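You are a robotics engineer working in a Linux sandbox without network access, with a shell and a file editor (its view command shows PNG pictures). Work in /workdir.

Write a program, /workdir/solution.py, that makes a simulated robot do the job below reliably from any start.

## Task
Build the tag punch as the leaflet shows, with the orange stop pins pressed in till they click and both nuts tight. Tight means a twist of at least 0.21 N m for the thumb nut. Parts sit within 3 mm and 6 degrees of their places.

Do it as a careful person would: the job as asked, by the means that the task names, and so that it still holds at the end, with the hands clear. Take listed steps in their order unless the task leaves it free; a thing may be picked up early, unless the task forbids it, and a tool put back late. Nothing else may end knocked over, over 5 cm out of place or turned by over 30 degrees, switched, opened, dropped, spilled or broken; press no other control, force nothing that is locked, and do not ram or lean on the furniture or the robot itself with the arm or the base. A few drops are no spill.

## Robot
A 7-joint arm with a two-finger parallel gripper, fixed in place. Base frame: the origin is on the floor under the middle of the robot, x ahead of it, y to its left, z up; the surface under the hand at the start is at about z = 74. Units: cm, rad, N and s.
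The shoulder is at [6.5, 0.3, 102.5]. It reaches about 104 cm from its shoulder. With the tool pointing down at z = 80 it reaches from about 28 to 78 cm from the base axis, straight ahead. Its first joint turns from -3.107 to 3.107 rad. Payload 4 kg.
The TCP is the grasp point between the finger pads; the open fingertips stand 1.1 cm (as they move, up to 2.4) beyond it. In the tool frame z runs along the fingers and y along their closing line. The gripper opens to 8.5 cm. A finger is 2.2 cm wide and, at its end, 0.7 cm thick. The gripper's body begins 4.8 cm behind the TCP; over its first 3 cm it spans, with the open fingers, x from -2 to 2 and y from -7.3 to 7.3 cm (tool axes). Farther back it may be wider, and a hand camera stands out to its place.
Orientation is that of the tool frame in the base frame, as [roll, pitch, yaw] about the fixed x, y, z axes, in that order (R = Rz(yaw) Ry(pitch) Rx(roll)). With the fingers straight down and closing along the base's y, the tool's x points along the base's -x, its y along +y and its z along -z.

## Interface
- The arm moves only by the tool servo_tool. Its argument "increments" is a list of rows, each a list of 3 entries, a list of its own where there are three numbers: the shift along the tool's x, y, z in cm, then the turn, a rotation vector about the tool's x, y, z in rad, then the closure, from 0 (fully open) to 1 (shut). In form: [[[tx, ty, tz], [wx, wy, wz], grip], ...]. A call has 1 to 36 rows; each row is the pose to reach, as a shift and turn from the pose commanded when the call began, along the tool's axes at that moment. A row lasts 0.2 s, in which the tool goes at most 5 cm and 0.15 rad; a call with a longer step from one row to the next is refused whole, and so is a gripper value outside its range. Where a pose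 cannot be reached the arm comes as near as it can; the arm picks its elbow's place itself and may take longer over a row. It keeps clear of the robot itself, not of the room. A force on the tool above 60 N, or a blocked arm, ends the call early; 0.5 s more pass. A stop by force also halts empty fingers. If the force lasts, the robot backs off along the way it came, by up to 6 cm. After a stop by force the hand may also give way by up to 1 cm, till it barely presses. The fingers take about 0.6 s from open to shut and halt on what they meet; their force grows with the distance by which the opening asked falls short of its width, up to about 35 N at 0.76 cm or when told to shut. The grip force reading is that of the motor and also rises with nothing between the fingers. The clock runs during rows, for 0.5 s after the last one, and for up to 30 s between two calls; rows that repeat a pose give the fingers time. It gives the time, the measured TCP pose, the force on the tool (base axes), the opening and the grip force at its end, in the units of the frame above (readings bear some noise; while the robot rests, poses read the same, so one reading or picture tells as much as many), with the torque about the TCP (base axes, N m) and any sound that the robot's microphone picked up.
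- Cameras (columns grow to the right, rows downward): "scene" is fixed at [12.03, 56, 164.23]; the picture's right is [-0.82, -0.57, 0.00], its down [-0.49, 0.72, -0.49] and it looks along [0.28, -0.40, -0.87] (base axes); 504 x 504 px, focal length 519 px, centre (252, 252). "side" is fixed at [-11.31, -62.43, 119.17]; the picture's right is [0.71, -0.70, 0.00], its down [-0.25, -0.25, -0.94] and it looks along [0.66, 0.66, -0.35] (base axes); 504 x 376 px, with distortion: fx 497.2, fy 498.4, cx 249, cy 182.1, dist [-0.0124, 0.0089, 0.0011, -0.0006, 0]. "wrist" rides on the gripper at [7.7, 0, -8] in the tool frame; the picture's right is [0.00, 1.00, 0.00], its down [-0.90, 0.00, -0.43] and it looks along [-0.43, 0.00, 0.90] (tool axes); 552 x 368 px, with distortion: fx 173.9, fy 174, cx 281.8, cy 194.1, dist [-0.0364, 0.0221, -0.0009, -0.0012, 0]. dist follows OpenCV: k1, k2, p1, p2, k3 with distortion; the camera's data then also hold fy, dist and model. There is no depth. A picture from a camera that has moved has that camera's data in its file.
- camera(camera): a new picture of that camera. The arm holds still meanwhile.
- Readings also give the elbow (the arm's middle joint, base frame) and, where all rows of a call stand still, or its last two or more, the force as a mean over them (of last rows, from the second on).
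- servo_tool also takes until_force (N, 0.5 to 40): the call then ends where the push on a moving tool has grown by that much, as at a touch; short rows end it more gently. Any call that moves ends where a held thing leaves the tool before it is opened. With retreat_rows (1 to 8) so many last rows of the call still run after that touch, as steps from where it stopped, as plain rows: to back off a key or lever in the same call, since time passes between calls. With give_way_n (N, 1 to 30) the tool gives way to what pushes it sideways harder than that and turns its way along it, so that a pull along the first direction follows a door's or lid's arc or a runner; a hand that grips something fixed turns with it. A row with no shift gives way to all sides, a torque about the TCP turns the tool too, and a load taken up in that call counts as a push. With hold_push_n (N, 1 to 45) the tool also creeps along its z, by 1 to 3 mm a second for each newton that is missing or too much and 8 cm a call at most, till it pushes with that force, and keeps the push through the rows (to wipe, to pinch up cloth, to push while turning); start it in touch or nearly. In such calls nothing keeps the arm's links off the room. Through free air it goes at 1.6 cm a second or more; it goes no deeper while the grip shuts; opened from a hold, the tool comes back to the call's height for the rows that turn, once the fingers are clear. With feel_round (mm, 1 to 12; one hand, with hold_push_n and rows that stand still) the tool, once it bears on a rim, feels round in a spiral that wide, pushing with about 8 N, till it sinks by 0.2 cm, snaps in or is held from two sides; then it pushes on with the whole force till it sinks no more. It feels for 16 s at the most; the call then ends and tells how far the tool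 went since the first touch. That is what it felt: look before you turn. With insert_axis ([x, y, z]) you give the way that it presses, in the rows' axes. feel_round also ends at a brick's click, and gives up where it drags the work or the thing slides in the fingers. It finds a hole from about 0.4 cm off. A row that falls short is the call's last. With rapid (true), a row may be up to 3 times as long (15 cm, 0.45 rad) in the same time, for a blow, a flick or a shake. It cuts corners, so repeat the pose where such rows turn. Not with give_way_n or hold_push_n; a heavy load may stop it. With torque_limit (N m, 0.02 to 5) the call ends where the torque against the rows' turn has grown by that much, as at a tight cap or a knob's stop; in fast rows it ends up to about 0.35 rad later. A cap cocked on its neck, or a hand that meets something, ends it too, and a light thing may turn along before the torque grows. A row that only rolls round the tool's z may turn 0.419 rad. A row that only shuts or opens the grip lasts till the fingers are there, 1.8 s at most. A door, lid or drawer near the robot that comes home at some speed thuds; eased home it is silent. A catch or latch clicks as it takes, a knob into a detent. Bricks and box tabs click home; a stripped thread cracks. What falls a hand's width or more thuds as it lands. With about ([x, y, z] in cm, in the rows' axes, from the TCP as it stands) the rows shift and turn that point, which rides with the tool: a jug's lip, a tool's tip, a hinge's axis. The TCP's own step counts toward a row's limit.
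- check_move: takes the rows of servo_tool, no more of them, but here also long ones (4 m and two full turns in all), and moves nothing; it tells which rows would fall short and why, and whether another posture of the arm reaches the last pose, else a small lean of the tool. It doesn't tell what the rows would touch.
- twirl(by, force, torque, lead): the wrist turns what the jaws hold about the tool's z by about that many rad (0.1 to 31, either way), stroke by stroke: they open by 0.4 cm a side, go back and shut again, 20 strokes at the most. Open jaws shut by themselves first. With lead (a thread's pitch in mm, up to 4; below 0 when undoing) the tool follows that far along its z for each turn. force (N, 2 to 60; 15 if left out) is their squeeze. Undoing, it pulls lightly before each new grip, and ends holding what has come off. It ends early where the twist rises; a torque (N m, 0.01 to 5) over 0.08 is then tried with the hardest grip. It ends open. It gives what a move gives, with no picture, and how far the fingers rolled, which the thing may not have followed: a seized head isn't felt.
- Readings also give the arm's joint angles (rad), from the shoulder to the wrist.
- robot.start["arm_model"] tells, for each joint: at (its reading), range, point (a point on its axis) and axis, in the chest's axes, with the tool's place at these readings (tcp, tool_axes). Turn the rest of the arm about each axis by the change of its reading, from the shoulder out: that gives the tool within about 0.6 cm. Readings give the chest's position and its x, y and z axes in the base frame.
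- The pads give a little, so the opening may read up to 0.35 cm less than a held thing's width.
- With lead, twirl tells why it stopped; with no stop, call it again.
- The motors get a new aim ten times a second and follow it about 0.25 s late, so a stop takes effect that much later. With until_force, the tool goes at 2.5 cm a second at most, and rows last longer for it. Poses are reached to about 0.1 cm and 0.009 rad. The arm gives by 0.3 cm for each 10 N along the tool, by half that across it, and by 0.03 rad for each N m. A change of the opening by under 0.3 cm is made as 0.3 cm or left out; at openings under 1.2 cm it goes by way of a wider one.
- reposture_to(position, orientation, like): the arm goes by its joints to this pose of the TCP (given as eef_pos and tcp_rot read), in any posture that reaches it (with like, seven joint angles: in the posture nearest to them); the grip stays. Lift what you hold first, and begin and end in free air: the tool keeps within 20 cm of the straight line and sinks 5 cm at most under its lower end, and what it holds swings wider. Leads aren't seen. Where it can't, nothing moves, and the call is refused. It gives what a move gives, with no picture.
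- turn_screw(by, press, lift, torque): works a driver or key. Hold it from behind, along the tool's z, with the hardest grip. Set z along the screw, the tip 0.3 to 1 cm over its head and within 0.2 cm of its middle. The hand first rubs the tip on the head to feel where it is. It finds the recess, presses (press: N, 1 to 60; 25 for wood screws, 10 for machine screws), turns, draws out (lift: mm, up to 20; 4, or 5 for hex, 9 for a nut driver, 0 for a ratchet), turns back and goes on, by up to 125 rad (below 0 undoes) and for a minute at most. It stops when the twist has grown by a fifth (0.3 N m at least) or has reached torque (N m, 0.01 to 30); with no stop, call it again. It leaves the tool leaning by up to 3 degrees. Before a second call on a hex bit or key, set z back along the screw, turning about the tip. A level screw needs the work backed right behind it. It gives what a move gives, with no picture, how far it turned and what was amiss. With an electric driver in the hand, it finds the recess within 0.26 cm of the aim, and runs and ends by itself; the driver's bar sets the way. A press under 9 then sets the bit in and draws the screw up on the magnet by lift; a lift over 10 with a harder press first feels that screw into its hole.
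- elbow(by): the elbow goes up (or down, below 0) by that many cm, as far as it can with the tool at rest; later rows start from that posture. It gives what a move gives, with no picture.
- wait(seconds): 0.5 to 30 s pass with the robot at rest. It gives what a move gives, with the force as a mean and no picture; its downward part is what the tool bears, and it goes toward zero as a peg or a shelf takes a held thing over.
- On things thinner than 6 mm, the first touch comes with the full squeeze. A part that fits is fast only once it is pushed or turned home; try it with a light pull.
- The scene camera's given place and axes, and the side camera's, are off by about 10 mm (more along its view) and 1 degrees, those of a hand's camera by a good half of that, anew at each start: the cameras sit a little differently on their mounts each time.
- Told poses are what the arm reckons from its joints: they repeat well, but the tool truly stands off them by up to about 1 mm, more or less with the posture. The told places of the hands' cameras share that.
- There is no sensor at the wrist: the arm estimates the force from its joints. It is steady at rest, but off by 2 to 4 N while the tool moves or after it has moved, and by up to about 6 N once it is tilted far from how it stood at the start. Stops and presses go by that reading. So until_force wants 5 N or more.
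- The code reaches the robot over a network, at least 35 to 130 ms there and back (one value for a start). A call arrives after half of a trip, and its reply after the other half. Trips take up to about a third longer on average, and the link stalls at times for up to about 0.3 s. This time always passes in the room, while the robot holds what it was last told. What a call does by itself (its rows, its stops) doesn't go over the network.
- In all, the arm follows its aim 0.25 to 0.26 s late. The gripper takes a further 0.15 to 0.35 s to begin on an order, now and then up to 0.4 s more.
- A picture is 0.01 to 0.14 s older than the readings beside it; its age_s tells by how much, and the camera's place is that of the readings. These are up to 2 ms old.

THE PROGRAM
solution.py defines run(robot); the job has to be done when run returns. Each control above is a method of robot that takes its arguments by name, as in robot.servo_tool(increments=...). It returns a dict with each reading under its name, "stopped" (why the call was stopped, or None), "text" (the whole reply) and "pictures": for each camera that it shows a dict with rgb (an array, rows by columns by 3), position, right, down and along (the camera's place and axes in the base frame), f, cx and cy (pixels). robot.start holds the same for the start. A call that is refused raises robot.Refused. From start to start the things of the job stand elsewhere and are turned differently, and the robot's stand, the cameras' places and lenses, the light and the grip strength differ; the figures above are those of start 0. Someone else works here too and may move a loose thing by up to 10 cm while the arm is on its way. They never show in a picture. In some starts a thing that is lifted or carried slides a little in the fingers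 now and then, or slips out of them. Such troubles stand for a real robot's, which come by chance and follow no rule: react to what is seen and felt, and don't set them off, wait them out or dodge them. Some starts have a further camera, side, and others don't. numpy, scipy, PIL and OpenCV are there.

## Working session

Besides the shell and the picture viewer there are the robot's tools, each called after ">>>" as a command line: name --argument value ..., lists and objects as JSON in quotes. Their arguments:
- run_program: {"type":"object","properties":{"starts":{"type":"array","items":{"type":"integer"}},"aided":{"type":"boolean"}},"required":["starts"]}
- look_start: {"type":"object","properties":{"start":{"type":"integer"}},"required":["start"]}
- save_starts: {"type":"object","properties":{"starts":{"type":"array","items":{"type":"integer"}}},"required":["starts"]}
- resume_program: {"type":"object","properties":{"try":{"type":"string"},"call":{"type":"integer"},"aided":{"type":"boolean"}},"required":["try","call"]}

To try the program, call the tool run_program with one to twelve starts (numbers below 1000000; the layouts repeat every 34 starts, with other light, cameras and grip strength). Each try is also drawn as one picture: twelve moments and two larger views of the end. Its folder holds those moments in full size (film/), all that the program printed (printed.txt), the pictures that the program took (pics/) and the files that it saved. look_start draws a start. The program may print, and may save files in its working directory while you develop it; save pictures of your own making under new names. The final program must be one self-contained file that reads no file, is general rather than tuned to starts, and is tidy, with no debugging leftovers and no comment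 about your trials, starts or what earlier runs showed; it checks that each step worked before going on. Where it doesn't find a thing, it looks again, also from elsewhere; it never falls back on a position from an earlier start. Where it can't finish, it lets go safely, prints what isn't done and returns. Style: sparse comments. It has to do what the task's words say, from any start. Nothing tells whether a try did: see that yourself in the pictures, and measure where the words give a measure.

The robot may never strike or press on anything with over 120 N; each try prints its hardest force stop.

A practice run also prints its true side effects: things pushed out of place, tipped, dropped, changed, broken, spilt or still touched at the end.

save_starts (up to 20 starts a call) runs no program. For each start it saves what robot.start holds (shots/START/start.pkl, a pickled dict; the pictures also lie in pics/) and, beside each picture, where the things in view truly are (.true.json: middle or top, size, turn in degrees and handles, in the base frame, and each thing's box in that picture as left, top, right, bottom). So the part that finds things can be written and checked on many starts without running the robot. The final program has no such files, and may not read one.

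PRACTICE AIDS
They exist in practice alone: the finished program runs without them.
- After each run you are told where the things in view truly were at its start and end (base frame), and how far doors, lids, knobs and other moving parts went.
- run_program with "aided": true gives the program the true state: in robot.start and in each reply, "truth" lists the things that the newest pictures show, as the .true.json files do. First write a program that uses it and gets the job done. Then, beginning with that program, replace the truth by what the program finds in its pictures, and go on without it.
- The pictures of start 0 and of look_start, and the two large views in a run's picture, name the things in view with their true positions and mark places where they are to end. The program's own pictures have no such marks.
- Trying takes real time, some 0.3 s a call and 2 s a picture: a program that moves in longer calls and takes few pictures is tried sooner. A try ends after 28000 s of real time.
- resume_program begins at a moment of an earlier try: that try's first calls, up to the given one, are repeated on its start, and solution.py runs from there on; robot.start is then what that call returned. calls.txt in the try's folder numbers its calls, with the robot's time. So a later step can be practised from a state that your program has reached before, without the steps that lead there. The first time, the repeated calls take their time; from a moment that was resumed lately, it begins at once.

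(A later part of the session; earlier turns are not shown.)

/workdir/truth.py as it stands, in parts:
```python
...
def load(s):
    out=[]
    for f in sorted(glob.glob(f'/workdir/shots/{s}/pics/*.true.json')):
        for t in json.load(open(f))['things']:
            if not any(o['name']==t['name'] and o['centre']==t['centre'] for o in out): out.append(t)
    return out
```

```bash
cd /workdir && ls -la . src runs && cat src/10_geometry.py
```

```text
.:
total 84
drwxr-xr-x  9 agent agent 4096 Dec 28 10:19 .
drwxr-xr-x 22 root  root  4096 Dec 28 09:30 ..
drwxr-xr-x  2 agent agent 4096 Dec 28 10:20 __pycache__
-rw-r--r--  1 agent agent 1300 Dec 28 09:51 g1.py
-rw-r--r--  1 agent agent  592 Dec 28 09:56 g2.py
-rw-r--r--  1 agent agent 2705 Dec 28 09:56 g3.py
-rw-r--r--  1 agent agent  832 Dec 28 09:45 mont.py
-rw-r--r--  1 agent agent  681 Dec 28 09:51 p_base.pkl
drwxr-xr-x  2 agent agent 4096 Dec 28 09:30 pics
drwxr-xr-x  9 agent agent 4096 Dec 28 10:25 runs
drwxr-xr-x 36 agent agent 4096 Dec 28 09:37 shots
-rw-r--r--  1 agent agent 1016 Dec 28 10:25 solution.py
drwxr-xr-x  2 agent agent 4096 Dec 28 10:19 src
drwxr-xr-x  3 agent agent 4096 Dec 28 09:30 start0
-rw-r--r--  1 agent agent  277 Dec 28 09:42 truth.py
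drwxr-xr-x  2 agent agent 4096 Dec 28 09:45 v
-rw-r--r--  1 agent agent 4030 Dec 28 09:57 xe.py
-rw-r--r--  1 agent agent 3305 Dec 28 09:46 xlib.py
-rw-r--r--  1 agent agent  379 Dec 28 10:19 xt.py
-rw-r--r--  1 agent agent 4047 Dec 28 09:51 xv.py

runs:
total 36
drwxr-xr-x 9 agent agent 4096 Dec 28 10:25 .
drwxr-xr-x 9 agent agent 4096 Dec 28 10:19 ..
drwxr-xr-x 3 agent agent 4096 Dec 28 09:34 002_start1
drwxr-xr-x 4 agent agent 4096 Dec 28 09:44 004_start0
drwxr-xr-x 4 agent agent 4096 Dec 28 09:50 005_start0
drwxr-xr-x 4 agent agent 4096 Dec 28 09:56 006_start0
drwxr-xr-x 4 agent agent 4096 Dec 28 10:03 007_start0
drwxr-xr-x 4 agent agent 4096 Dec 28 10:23 008_start0
drwxr-xr-x 4 agent agent 4096 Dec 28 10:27 009_start0

src:
total 20
drwxr-xr-x 2 agent agent 4096 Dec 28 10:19 .
drwxr-xr-x 9 agent agent 4096 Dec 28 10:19 ..
-rw-r--r-- 1 agent agent 3727 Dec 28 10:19 10_geometry.py
-rw-r--r-- 1 agent agent 6364 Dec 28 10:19 20_arm.py
"""Builds the tag punch: finds the parts with the hand camera, then fits them in the leaflet's order."""
from dataclasses import dataclass, field

import cv2
import numpy as np
from scipy.spatial.transform import Rotation

TABLE = 74.0
UP = np.array([0.0, 0.0, 1.0])


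class Setback(Exception):
    """A step did not work out; the text says what was seen or felt."""


# ---------------------------------------------------------------- geometry

def wrap(angle):
    return (angle + np.pi) % (2 * np.pi) - np.pi


def turn(vector):
    return cv2.Rodrigues(np.asarray(vector, float))[0]


def turn_of(matrix):
    return Rotation.from_matrix(matrix).as_rotvec()


def unit(vector):
    return vector / np.maximum(np.linalg.norm(vector, axis=-1, keepdims=True), 1e-9)


def flat(angle):
    return np.array([np.cos(angle), np.sin(angle), 0.0])


def apart(a, b):
    return float(np.hypot(a[0] - b[0], a[1] - b[1]))


class Pose:
    def __init__(self, p=(0, 0, 0), R=None):
        self.p = np.array(p, float)
        self.R = np.eye(3) if R is None else np.array(R, float)

    def __mul__(self, other):
        return Pose(self.at(other.p), self.R @ other.R)

    def at(self, points):
        return np.asarray(points, float) @ self.R.T + self.p

    def local(self, points):
        return (np.asarray(points, float) - self.p) @ self.R

    def inverse(self):
        return Pose(-self.p @ self.R, self.R.T)

    def moved(self, shift):
        return Pose(self.p + shift, self.R)

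    def raised(self, by):
        return self.moved(by * UP)

    @property
    def yaw(self):
        return float(np.arctan2(self.R[1, 0], self.R[0, 0]))

    @property
    def tilt(self):
        return float(np.arccos(np.clip(abs(self.R[2, 2]), 0, 1)))


def level(p, yaw=0.0):
    return Pose(p, turn(yaw * UP))


def hand_axes(heading, lean=0.0):
    """Fingers down, the camera on the side of heading; lean swings the fingers toward that side."""
    return turn(heading * UP) @ np.diag([1.0, -1.0, -1.0]) @ turn([0, lean, 0])


def box(x, y, z, frame=None):
    spans = np.sort(np.array([x, y, z], float))
    return (frame or Pose()) * Pose(spans.mean(1)), np.diff(spans).ravel() / 2


def hidden(points, eye, boxes):
    """Which points are behind one of the boxes, seen from eye."""
    out = np.zeros(len(points), bool)
    for frame, half in boxes:
        origin = frame.local(eye)
        ray = frame.local(points) - origin
        ray[np.abs(ray) < 1e-9] = 1e-9
        a, b = (-half - origin) / ray, (half - origin) / ray
        enter, leave = np.minimum(a, b).max(1), np.maximum(a, b).min(1)
        out |= (enter < leave) & (leave > 0) & (enter < 0.995)
    return out


def finger_reach(opening):
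    """How far the fingertips stand beyond the TCP; they swing on a parallel linkage."""
    return float(np.sqrt(5.715 ** 2 - (opening / 2 - 0.5) ** 2) - 3.27)


def finger_boxes(opening):
    tip, gap = finger_reach(opening), opening / 2
    boxes = []
    for s in (-1, 1):
        boxes += [box((-1.1, 1.1), (s * gap, s * (gap + 0.72)), (tip - 3.8, tip)),
                  box((-0.8, 0.8), (s * gap, s * (gap + 1.35)), (tip - 3.8, tip - 0.5)),
                  box((-1.5, 1.5), (s * gap, s * (gap + 3.2)), (tip - 5.2, tip - 3.7)),
                  box((-1.95, 1.95), (s * min(gap, 1.0), s * min(gap + 4.5, 7.4)), (tip - 7.6, tip - 5.0))]
    return boxes + [box((-1.95, 1.95), (-7.2, 7.2), (-10.4, -5.2))]


HAND_BODY = [box((-3.9, 3.9), (-3.9, 3.9), (-16, -10.2)), box((-4.7, 4.7), (-4.7, 4.7), (-30, -16)),
             box((-5.6, -1.9), (-1.8, 1.8), (-12.6, -8.6)), box((6.4, 10.1), (-1.6, 1.6), (-12, -8.2)),
             box((3.7, 6.5), (-0.8, 0.8), (-12.5, -10)), box((3.7, 8.3), (-4.7, 4.7), (-17.6, -13.3))]
```

```bash
cd /workdir && cat src/20_arm.py && cat xt.py && cat xv.py && cat truth.py mont.py
```

```text
# ---------------------------------------------------------------- the arm

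class Arm:
    """Moves the tool in base coordinates and keeps the arm in its elbow-up posture."""
    UPPER, FORE, HAND = 42.08, 31.43, 30.95
    MOST_TWIST = 2.75

    def __init__(self, robot):
        self.robot = robot
        self.shoulder = np.array(robot.start["chest position"]) + [*robot.start["arm_model"]["point"][0][:2], 0]
        self.read(robot.start)
        self.aim = self.pose
        self.closure = float(np.clip(1 - self.opening / 8.5, 0, 1))

    def read(self, reply):
        self.reply = reply
        self.pose = Pose(reply["eef_pos"], Rotation.from_euler("xyz", reply["tcp_rot"]).as_matrix())
        self.opening = reply["opening"]
        self.force = np.array(reply["wrist_force"])

    def heard(self, sound):
        return sound in self.reply["text"].lower()

    def polar(self, p):
        d = np.asarray(p)[:2] - self.shoulder[:2]
        return float(np.arctan2(d[1], d[0])), float(np.hypot(*d))

    def point(self, azimuth, radius, z):
        return np.array([*(self.shoulder + radius * flat(azimuth))[:2], z])

    def twist(self, pose):
        return wrap(pose.yaw - self.polar(pose.p)[0])

    def stretch(self, pose):
        return float(np.linalg.norm(pose.p - self.HAND * pose.R[:, 2] - self.shoulder))

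    def reaches(self, pose):
        return 25.2 < self.stretch(pose) < 72.3 and abs(self.twist(pose)) < self.MOST_TWIST - pose.tilt

    def drawn_in(self, pose):
        """The pose, shifted toward or away from the shoulder till the arm reaches it."""
        outward = flat(self.polar(pose.p)[0])
        for _ in range(80):
            stretch = self.stretch(pose)
            if 25.2 < stretch < 72.3:
                break
            pose = pose.moved(outward * (0.5 if stretch < 50 else -0.5))
        return pose

    def posture(self, pose):
        azimuth, radius = self.polar(pose.p - self.HAND * pose.R[:, 2])
        d = np.clip(self.stretch(pose), 24.5, 73.4)
        elbow = np.arccos((d * d - self.UPPER ** 2 - self.FORE ** 2) / (2 * self.UPPER * self.FORE))
        shoulder = np.arcsin(min(1, radius / d)) - np.arcsin(self.FORE * np.sin(elbow) / d)
        return [azimuth, shoulder, 0.0, elbow, 0.0, np.pi - shoulder - elbow, self.twist(pose)]

    def unwind(self, pose):
        self.read(self.robot.reposture_to(position=pose.p.tolist(), like=[float(q) for q in self.posture(pose)],
                                          orientation=Rotation.from_matrix(pose.R).as_euler("xyz").tolist()))
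        self.aim = pose

    def follow(self, poses, touching=False, **options):
        """Runs one row per pose; tells whether the last one was reached."""
        while poses:
            rows = []
            for pose in poses[:36]:
                spin = turn_of(self.aim.R.T @ pose.R)
                if np.linalg.norm(spin) > 2.8:
                    break
                rows.append([self.aim.local(pose.p).tolist(), spin.tolist(), self.closure])
            self.read(self.robot.servo_tool(increments=rows, **options))
            self.aim, poses = poses[len(rows) - 1], poses[len(rows):]
            miss, spin = self.pose.p - self.aim.p, turn_of(self.aim.R.T @ self.pose.R)
            if self.reply["stopped"] or "out of reach" in self.reply["text"]:
                self.aim = self.pose
                return False
            if not touching:
                # The commanded pose is not told, so its estimate is drawn toward the measured one.
                far = np.linalg.norm(miss) > 0.15 or np.linalg.norm(spin) > 0.012
                gain = 1.0 if far else 0.15
                self.aim = Pose(self.aim.p + gain * miss, self.aim.R @ turn(gain * spin))
                if np.linalg.norm(miss) > 1.0 or np.linalg.norm(spin) > 0.05:
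                    return False
        return True

    def line(self, goal, step=3.0, rest=0, **options):
        spin = turn_of(self.aim.R.T @ goal.R)
        n = int(max(1, np.ceil(np.linalg.norm(goal.p - self.aim.p) / step), np.ceil(np.linalg.norm(spin) / 0.13)))
        poses = [Pose(self.aim.p + (goal.p - self.aim.p) * k / n, self.aim.R @ turn(spin * k / n))
                 for k in range(1, n + 1)]
        return self.follow(poses + [goal] * rest, **options)

    def move(self, goal, **options):
        if not self.line(goal, **options):
            raise Setback("the arm stopped short of its aim")

    def climb(self, z, step=3.0):
        """Straight up as far as the arm reaches, then up and inward."""
        n = int(np.ceil((z - self.aim.p[2]) / step))
        if n > 0:
            self.follow([self.drawn_in(self.aim.raised((z - self.aim.p[2]) * k / n)) for k in range(1, n + 1)])

    def swing(self, goal, step=3.5):
        """Along an arc about the shoulder, turning the hand the way that the last joint allows."""
        def split(pose):
            return (np.array([*self.polar(pose.p), pose.p[2], self.twist(pose)]),
                    turn_of(hand_axes(pose.yaw).T @ pose.R))
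        (a, lean_a), (b, lean_b) = split(self.aim), split(goal)
        d = b - a
        length = np.linalg.norm([d[0] * max(a[1], b[1]), d[1], d[2]])
        n = int(np.ceil(max(1, length / step, (abs(d[0] + d[3]) + np.linalg.norm(lean_b - lean_a)) / 0.135)))
        poses = []
        for k in np.arange(1, n + 1) / n:
            azimuth, radius, z, twist = a + d * k
            axes = hand_axes(azimuth + twist) @ turn(lean_a + (lean_b - lean_a) * k)
            poses.append(self.drawn_in(Pose(self.point(azimuth, radius, z), axes)))
        arrived = self.follow(poses + poses[-1:])
        if self.reply["stopped"]:
            raise Setback("the hand met something on its way")
        if not arrived or abs(self.reply["joint angles"][2]) > 1.0:
            self.unwind(poses[-1])

    def settle(self, goal, within=0.02, tries=6):
        """Creeps onto the goal by the measured pose; the joints stick by about half a millimetre."""
        self.move(goal, step=1.5)
        for _ in range(tries):
            miss = goal.p - self.pose.p
            if np.hypot(*miss[:2]) < within and abs(miss[2]) < 0.07:
                break
            self.follow([self.aim.moved(miss * 0.7)], touching=True)

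    def jaws(self, opening):
        self.closure = float(np.clip(1 - opening / 8.5, 0, 1))
        self.follow([self.aim], touching=True)
import glob,pickle,sys
for _f in sorted(glob.glob('/workdir/src/[1-8]*.py')): exec(compile(open(_f).read(),_f,'exec'))
def extra(L):
    return [l[:200] for l in L['text'].split('\n') if l.split(':')[0] not in ('t','eef_pos','tcp_rot','wrist_force','ft_torque','opening','gripper_force','joint angles','elbow','chest position','chest axes') and not l.startswith('joints allow')]
import numpy as np, cv2, pickle
from scipy.spatial.transform import Rotation as Rot
from scipy.optimize import least_squares
class V:
    def __init__(s,pic):
        s.rgb=pic['rgb']; s.im=cv2.GaussianBlur(s.rgb.astype(np.float32),(0,0),0.5)
        R=np.array([pic['right'],pic['down'],pic['along']]).T; u,_,vt=np.linalg.svd(R); s.R0=u@vt
        s.p0=np.array(pic['position'],float); s.f=np.array([pic['f'],pic.get('fy',pic['f'])]); s.c=np.array([pic['cx'],pic['cy']]); s.d=np.array(pic.get('dist',np.zeros(5)))
    def pose(s,cal): return s.p0+s.R0@cal[:3], s.R0@Rot.from_rotvec(cal[3:6]).as_matrix()
    def proj(s,X,cal):
        p,R=s.pose(cal); Y=(X-p)@R; x=Y[:,0]/Y[:,2]; y=Y[:,1]/Y[:,2]; r=x*x+y*y
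        k1,k2,p1,p2,_=s.d; f=s.f; c=s.c-.5
        if len(cal)>6: f=f*(1+cal[6]); c=c+cal[7:9]; k1=k1+cal[9]
        g=1+k1*r+k2*r*r
        return np.c_[x*g+2*p1*x*y+p2*(r+2*x*x),y*g+p1*(r+2*y*y)+2*p2*x*y]*f+c
    def edges(s,X,T,cal,L):
        u=s.proj(X,cal); t=s.proj(X+T*.01,cal)-u; t/=np.linalg.norm(t,axis=1)[:,None]; n=np.c_[t[:,1],-t[:,0]]
        o=np.arange(-L-1,L+1.01,.25); P=(u[:,None]+o[None,:,None]*n[:,None]).astype(np.float32)
        pr=cv2.remap(s.im,P[...,0],P[...,1],cv2.INTER_CUBIC)
        g=np.linalg.norm(pr[:,4:]-pr[:,:-4],axis=2); oo=o[2:-2]
        k=np.argmax(g[:,2:-2],1)+2; i=np.arange(len(u)); a,b,c=g[i,k-2],g[i,k],g[i,k+2]
        off=oo[k]+.5*np.clip(.5*(a-c)/np.minimum(a-2*b+c,-1e-6),-1,1)
        H,W=s.im.shape[:2]
        ok=(b>12)&(b>=a)&(b>=c)&(u[:,0]>L+2)&(u[:,0]<W-L-3)&(u[:,1]>L+2)&(u[:,1]<H-L-3)
        return u+off[:,None]*n,n,ok
def circ(c,r,n=24):
    a=np.arange(n)*2*np.pi/n; e=np.c_[np.cos(a),np.sin(a),0*a]
    return np.array(c)+r*e,np.c_[-e[:,1],e[:,0],0*a]
def line(a,b,n):
    a=np.array(a,float);b=np.array(b,float);k=(np.arange(n)+.5)/n
    return a+k[:,None]*(b-a),np.tile((b-a)/np.linalg.norm(b-a),(n,1))
def rect(x0,x1,y0,y1,z,n=(48,20)):
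    c=[(x0,y0,z),(x1,y0,z),(x1,y1,z),(x0,y1,z)]
    return [line(c[i],c[(i+1)%4],n[i%2]) for i in range(4)]
def sil(c,r,z0,z1,cam,n=6):
    d=np.array(cam[:2])-c[:2]; D=np.linalg.norm(d); a=np.arctan2(d[1],d[0]); b=np.arccos(min(1,r/D))
    return [line([c[0]+r*np.cos(t),c[1]+r*np.sin(t),z0],[c[0]+r*np.cos(t),c[1]+r*np.sin(t),z1],n) for t in (a-b,a+b)]
def cat(L): return np.vstack([l[0] for l in L]),np.vstack([l[1] for l in L])
def fit(views,model,par,free,Ls=(5,3,2,1.5),show=None,verbose=True):
    """model(par,view,campos)->X,T in world; par dict incl cal c0..c9"""
    def cal(p): return np.array([p.get(f'c{i}',0.) for i in range(10)])
    par=dict(par)
    for k in free: par.setdefault(k,0.)
    for L in Ls:
        cams=[v.pose(cal(par))[0] for v in views]
        M=[v.edges(*model(par,i,cams[i]),cal(par),L) for i,v in enumerate(views)]
        def res(x):
            p=dict(par); p.update(zip(free,x)); c=cal(p)
            return [(((v.proj(model(p,i,cams[i])[0],c)-q)*n).sum(1))[ok] for i,(v,(q,n,ok)) in enumerate(zip(views,M))]
        r=least_squares(lambda x:np.concatenate(res(x)),[par[k] for k in free],loss='cauchy',f_scale=L/6,x_scale='jac',max_nfev=15)
        par.update(zip(free,r.x))
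    if verbose:
        print('med',[round(float(np.median(abs(e))),2) for e in res(r.x)])
        sd=np.sqrt(np.diag(np.linalg.pinv(r.jac.T@r.jac)))*.2
        print(' '.join(f'{k}={par[k]:.4f}({e:.3f})' for k,e in zip(free,sd)))
    if show is not None:
        out=[]
        for i in show:
            v=views[i]; u=v.proj(model(par,i,cams[i])[0],cal(par)); S=6
            lo=np.clip(u.min(0)-12,0,None).astype(int); hi=np.minimum(u.max(0)+12,[552,368]).astype(int)
            S=int(min(10,850/max(hi-lo)))
            im=cv2.resize(v.rgb[lo[1]:hi[1],lo[0]:hi[0],::-1],None,fx=S,fy=S,interpolation=cv2.INTER_CUBIC)
            for w in (u-lo+.5)*S: cv2.circle(im,(int(w[0]),int(w[1])),1,(255,0,255),-1)
            out.append(im)
        import mont; mont.mont(out,'/workdir/v/o.png',min(len(out),3 if max(o.shape[1] for o in out)<620 else 2),1)
    return par
def Rz(a): return Rot.from_euler('z',a).as_matrix()
import json,glob
def load(s):
    out=[]
    for f in sorted(glob.glob(f'/workdir/shots/{s}/pics/*.true.json')):
        for t in json.load(open(f))['things']:
            if not any(o['name']==t['name'] and o['centre']==t['centre'] for o in out): out.append(t)
    return out
import sys,cv2,numpy as np
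def mont(ims,out,cols=2,scale=1.5,labels=None):
    o=[]
    for i,im in enumerate(ims):
        im=cv2.resize(im,None,fx=scale,fy=scale,interpolation=cv2.INTER_CUBIC)
        if labels is not None: cv2.putText(im,str(labels[i]),(4,16),0,.5,(0,255,255),1,cv2.LINE_AA)
        o.append(im)
    H=max(x.shape[0] for x in o);W=max(x.shape[1] for x in o)
    o=[np.pad(x,((0,H-x.shape[0]),(0,W-x.shape[1]),(0,0))) for x in o]
    while len(o)%cols: o.append(o[0]*0)
    cv2.imwrite(out,np.vstack([np.hstack(o[i:i+cols]) for i in range(0,len(o),cols)]))
if __name__=='__main__':
    d=sys.argv[1]; cols=int(sys.argv[2]); sc=float(sys.argv[3]); ks=sys.argv[4:]
    import glob
    fs=[glob.glob(f'{d}/pics/{int(k):03d}_*.png')[0] for k in ks]
    mont([cv2.imread(f) for f in fs],'/workdir/v/o.png',cols,sc,ks)
```

View /workdir/start0/pics/000_scene.png

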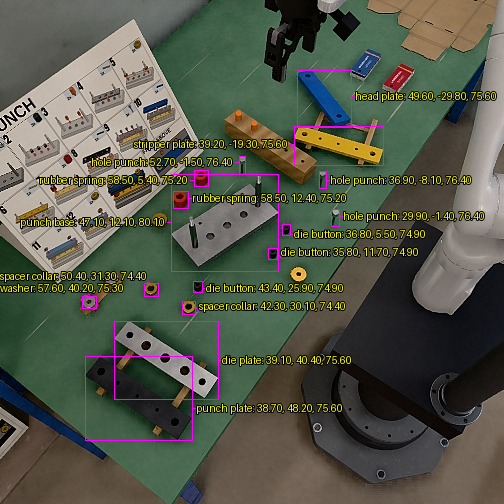

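```bash
cd /workdir && ls runs/004_start0/pics runs/005_start0/pics runs/006_start0/pics runs/007_start0/pics shots/0 shots/0/pics && python3 - <<'E'
import truth
for t in truth.load(0): print(t)
E
```

```text
runs/004_start0/pics:
000_scene.json
000_scene.png
000_side.json
000_side.png
000_wrist.json
000_wrist.png
002_wrist.json
002_wrist.png
004_wrist.json
004_wrist.png
007_wrist.json
007_wrist.png
009_wrist.json
009_wrist.png
011_wrist.json
011_wrist.png
013_wrist.json
013_wrist.png
018_wrist.json
018_wrist.png
020_wrist.json
020_wrist.png
023_wrist.json
023_wrist.png
028_wrist.json
028_wrist.png
033_wrist.json
033_wrist.png
035_wrist.json
035_wrist.png
038_wrist.json
038_wrist.png
044_wrist.json
044_wrist.png

runs/005_start0/pics:
000_scene.json
000_scene.png
000_side.json
000_side.png
000_wrist.json
000_wrist.png
020_wrist.json
020_wrist.png
022_wrist.json
022_wrist.png
024_wrist.json
024_wrist.png
027_wrist.json
027_wrist.png
029_wrist.json
029_wrist.png
031_wrist.json
031_wrist.png
034_wrist.json
034_wrist.png
036_wrist.json
036_wrist.png
038_wrist.json
038_wrist.png
041_wrist.json
041_wrist.png
043_wrist.json
043_wrist.png
045_wrist.json
045_wrist.png
048_wrist.json
048_wrist.png
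050_wrist.json
050_wrist.png
053_wrist.json
053_wrist.png
058_scene.json
058_scene.png
062_scene.json
062_scene.png
066_scene.json
066_scene.png
070_scene.json
070_scene.png
076_wrist.json
076_wrist.png
083_wrist.json
083_wrist.png
090_wrist.json
090_wrist.png
097_wrist.json
097_wrist.png
104_wrist.json
104_wrist.png
111_wrist.json
111_wrist.png

runs/006_start0/pics:
000_scene.json
000_scene.png
000_side.json
000_side.png
000_wrist.json
000_wrist.png
008_wrist.json
008_wrist.png
010_wrist.json
010_wrist.png
013_wrist.json
013_wrist.png
015_wrist.json
015_wrist.png
017_wrist.json
017_wrist.png
023_wrist.json
023_wrist.png
025_wrist.json
025_wrist.png
028_wrist.json
028_wrist.png
030_wrist.json
030_wrist.png
032_wrist.json
032_wrist.png
038_wrist.json
038_wrist.png
040_wrist.json
040_wrist.png
043_wrist.json
043_wrist.png
045_wrist.json
045_wrist.png
047_wrist.json
047_wrist.png
053_wrist.json
053_wrist.png
055_wrist.json
055_wrist.png
058_wrist.json
058_wrist.png
060_wrist.json
060_wrist.png
062_wrist.json
062_wrist.png
068_wrist.json
068_wrist.png
070_wrist.json
070_wrist.png
072_wrist.json
072_wrist.png
075_wrist.json
075_wrist.png
077_wrist.json
077_wrist.png
079_wrist.json
079_wrist.png
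085_wrist.json
085_wrist.png
087_wrist.json
087_wrist.png
090_wrist.json
090_wrist.png
092_wrist.json
092_wrist.png
094_wrist.json
094_wrist.png
100_wrist.json
100_wrist.png
102_wrist.json
102_wrist.png
104_wrist.json
104_wrist.png
106_wrist.json
106_wrist.png
111_wrist.json
111_wrist.png
113_wrist.json
113_wrist.png
116_wrist.json
116_wrist.png
118_wrist.json
118_wrist.png
123_wrist.json
123_wrist.png
125_wrist.json
125_wrist.png
127_wrist.json
127_wrist.png
129_wrist.json
129_wrist.png
132_wrist.json
132_wrist.png
134_wrist.json
134_wrist.png
139_wrist.json
139_wrist.png
141_wrist.json
141_wrist.png
143_wrist.json
143_wrist.png
149_wrist.json
149_wrist.png
151_wrist.json
151_wrist.png
153_wrist.json
153_wrist.png

runs/007_start0/pics:
000_scene.json
000_scene.png
000_side.json
000_side.png
000_wrist.json
000_wrist.png
006_wrist.json
006_wrist.png
009_wrist.json
009_wrist.png
013_wrist.json
013_wrist.png
017_wrist.json
017_wrist.png
020_wrist.json
020_wrist.png
023_wrist.json
023_wrist.png
026_wrist.json
026_wrist.png
031_wrist.json
031_wrist.png
033_wrist.json
033_wrist.png
042_wrist.json
042_wrist.png
046_wrist.json
046_wrist.png
053_wrist.json
053_wrist.png
055_wrist.json
055_wrist.png
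060_wrist.json
060_wrist.png
065_wrist.json
065_wrist.png
067_wrist.json
067_wrist.png
076_wrist.json
076_wrist.png
080_wrist.json
080_wrist.png
087_wrist.json
087_wrist.png
090_wrist.json
090_wrist.png
093_wrist.json
093_wrist.png
098_wrist.json
098_wrist.png
100_wrist.json
100_wrist.png
109_wrist.json
109_wrist.png
113_wrist.json
113_wrist.png
119_wrist.json
119_wrist.png
122_wrist.json
122_wrist.png
125_wrist.json
125_wrist.png
128_wrist.json
128_wrist.png
133_wrist.json
133_wrist.png
135_wrist.json
135_wrist.png
144_wrist.json
144_wrist.png
147_wrist.json
147_wrist.png
154_wrist.json
154_wrist.png
157_wrist.json
157_wrist.png
160_wrist.json
160_wrist.png
163_wrist.json
163_wrist.png

shots/0:
pics
start.pkl

shots/0/pics:
000_scene.json
000_scene.png
000_scene.true.json
000_side.json
000_side.png
000_side.true.json
000_wrist.json
000_wrist.png
000_wrist.true.json
{'name': 'punch base', 'centre': [47.1, 12.1, 80.1], 'size': [20.0, 9.2, 12.1], 'yaw': -106.0, 'tilt': 0, 'foot_top_z': [74.0, 86.1], 'box': [171, 174, 278, 271]}
{'name': 'die plate', 'centre': [39.1, 40.4, 75.6], 'size': [19.4, 4.0, 0.8], 'yaw': 3.0, 'tilt': 0, 'foot_top_z': [75.2, 76.0], 'box': [114, 321, 218, 399]}
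{'name': 'stripper plate', 'centre': [39.2, -19.3, 75.6], 'size': [19.4, 4.0, 0.8], 'yaw': 15.0, 'tilt': 0, 'foot_top_z': [75.2, 76.0], 'box': [294, 126, 383, 165]}
{'name': 'punch plate', 'centre': [38.7, 48.2, 75.6], 'size': [19.4, 4.0, 0.8], 'yaw': 3.0, 'tilt': 0, 'foot_top_z': [75.2, 76.0], 'box': [85, 356, 192, 440]}
{'name': 'head plate', 'centre': [49.6, -29.8, 75.6], 'size': [19.4, 4.0, 1.2], 'yaw': -31.0, 'tilt': 7, 'foot_top_z': [74.0, 77.1], 'box': [297, 70, 351, 127]}
{'name': 'die button', 'centre': [43.4, 25.9, 74.9], 'size': [1.6, 1.6, 1.8], 'yaw': -74.0, 'tilt': 0, 'foot_top_z': [74.0, 75.8], 'box': [193, 281, 202, 292]}
{'name': 'hole punch', 'centre': [29.9, -1.4, 76.4], 'size': [1.3, 1.3, 4.8], 'yaw': -9.0, 'tilt': 0, 'foot_top_z': [74.0, 78.8], 'box': [331, 209, 339, 226]}
{'name': 'die button', 'centre': [36.8, 5.5, 74.9], 'size': [1.6, 1.6, 1.8], 'yaw': -19.0, 'tilt': 0, 'foot_top_z': [74.0, 75.8], 'box': [282, 224, 290, 235]}
{'name': 'hole punch', 'centre': [36.9, -8.1, 76.4], 'size': [1.3, 1.3, 4.8], 'yaw': -45.0, 'tilt': 0, 'foot_top_z': [74.0, 78.8], 'box': [319, 171, 326, 188]}
{'name': 'die button', 'centre': [35.8, 11.7, 74.9], 'size': [1.6, 1.6, 1.8], 'yaw': 170.0, 'tilt': 0, 'foot_top_z': [74.0, 75.8], 'box': [268, 248, 277, 259]}
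{'name': 'hole punch', 'centre': [52.7, -1.5, 76.4], 'size': [1.3, 1.3, 4.8], 'yaw': 91.0, 'tilt': 0, 'foot_top_z': [74.0, 78.8], 'box': [239, 156, 245, 174]}
{'name': 'spacer collar', 'centre': [42.3, 30.1, 74.4], 'size': [2.4, 2.4, 0.8], 'yaw': -177.0, 'tilt': 0, 'foot_top_z': [74.0, 74.8], 'box': [182, 301, 195, 314]}
{'name': 'rubber spring', 'centre': [58.5, 5.4, 75.2], 'size': [2.8, 2.8, 2.4], 'yaw': -40.0, 'tilt': 0, 'foot_top_z': [74.0, 76.4], 'box': [194, 170, 208, 186]}
{'name': 'washer', 'centre': [57.6, 40.2, 75.3], 'size': [2.4, 2.4, 0.4], 'yaw': -91.0, 'tilt': 0, 'foot_top_z': [75.1, 75.5], 'box': [82, 296, 96, 308]}
{'name': 'spacer collar', 'centre': [50.4, 31.3, 74.4], 'size': [2.4, 2.4, 0.8], 'yaw': 1.0, 'tilt': 0, 'foot_top_z': [74.0, 74.8], 'box': [144, 283, 158, 296]}
{'name': 'rubber spring', 'centre': [58.5, 12.4, 75.2], 'size': [2.8, 2.8, 2.4], 'yaw': -116.0, 'tilt': 0, 'foot_top_z': [74.0, 76.4], 'box': [173, 191, 188, 208]}
```

```bash
cd /workdir && python3 mont.py runs/004_start0 3 1.1 2 4 7 9 11 13 18 20 23 && cp v/o.png v/a.png && python3 mont.py runs/006_start0 3 1.1 8 23 38 53 68 85 100 111 123 && cp v/o.png v/b.png && python3 mont.py runs/007_start0 3 1.1 42 46 53 55 60 65 67 76 80 && cp v/o.png v/c.png
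```

```text
(no output)
```

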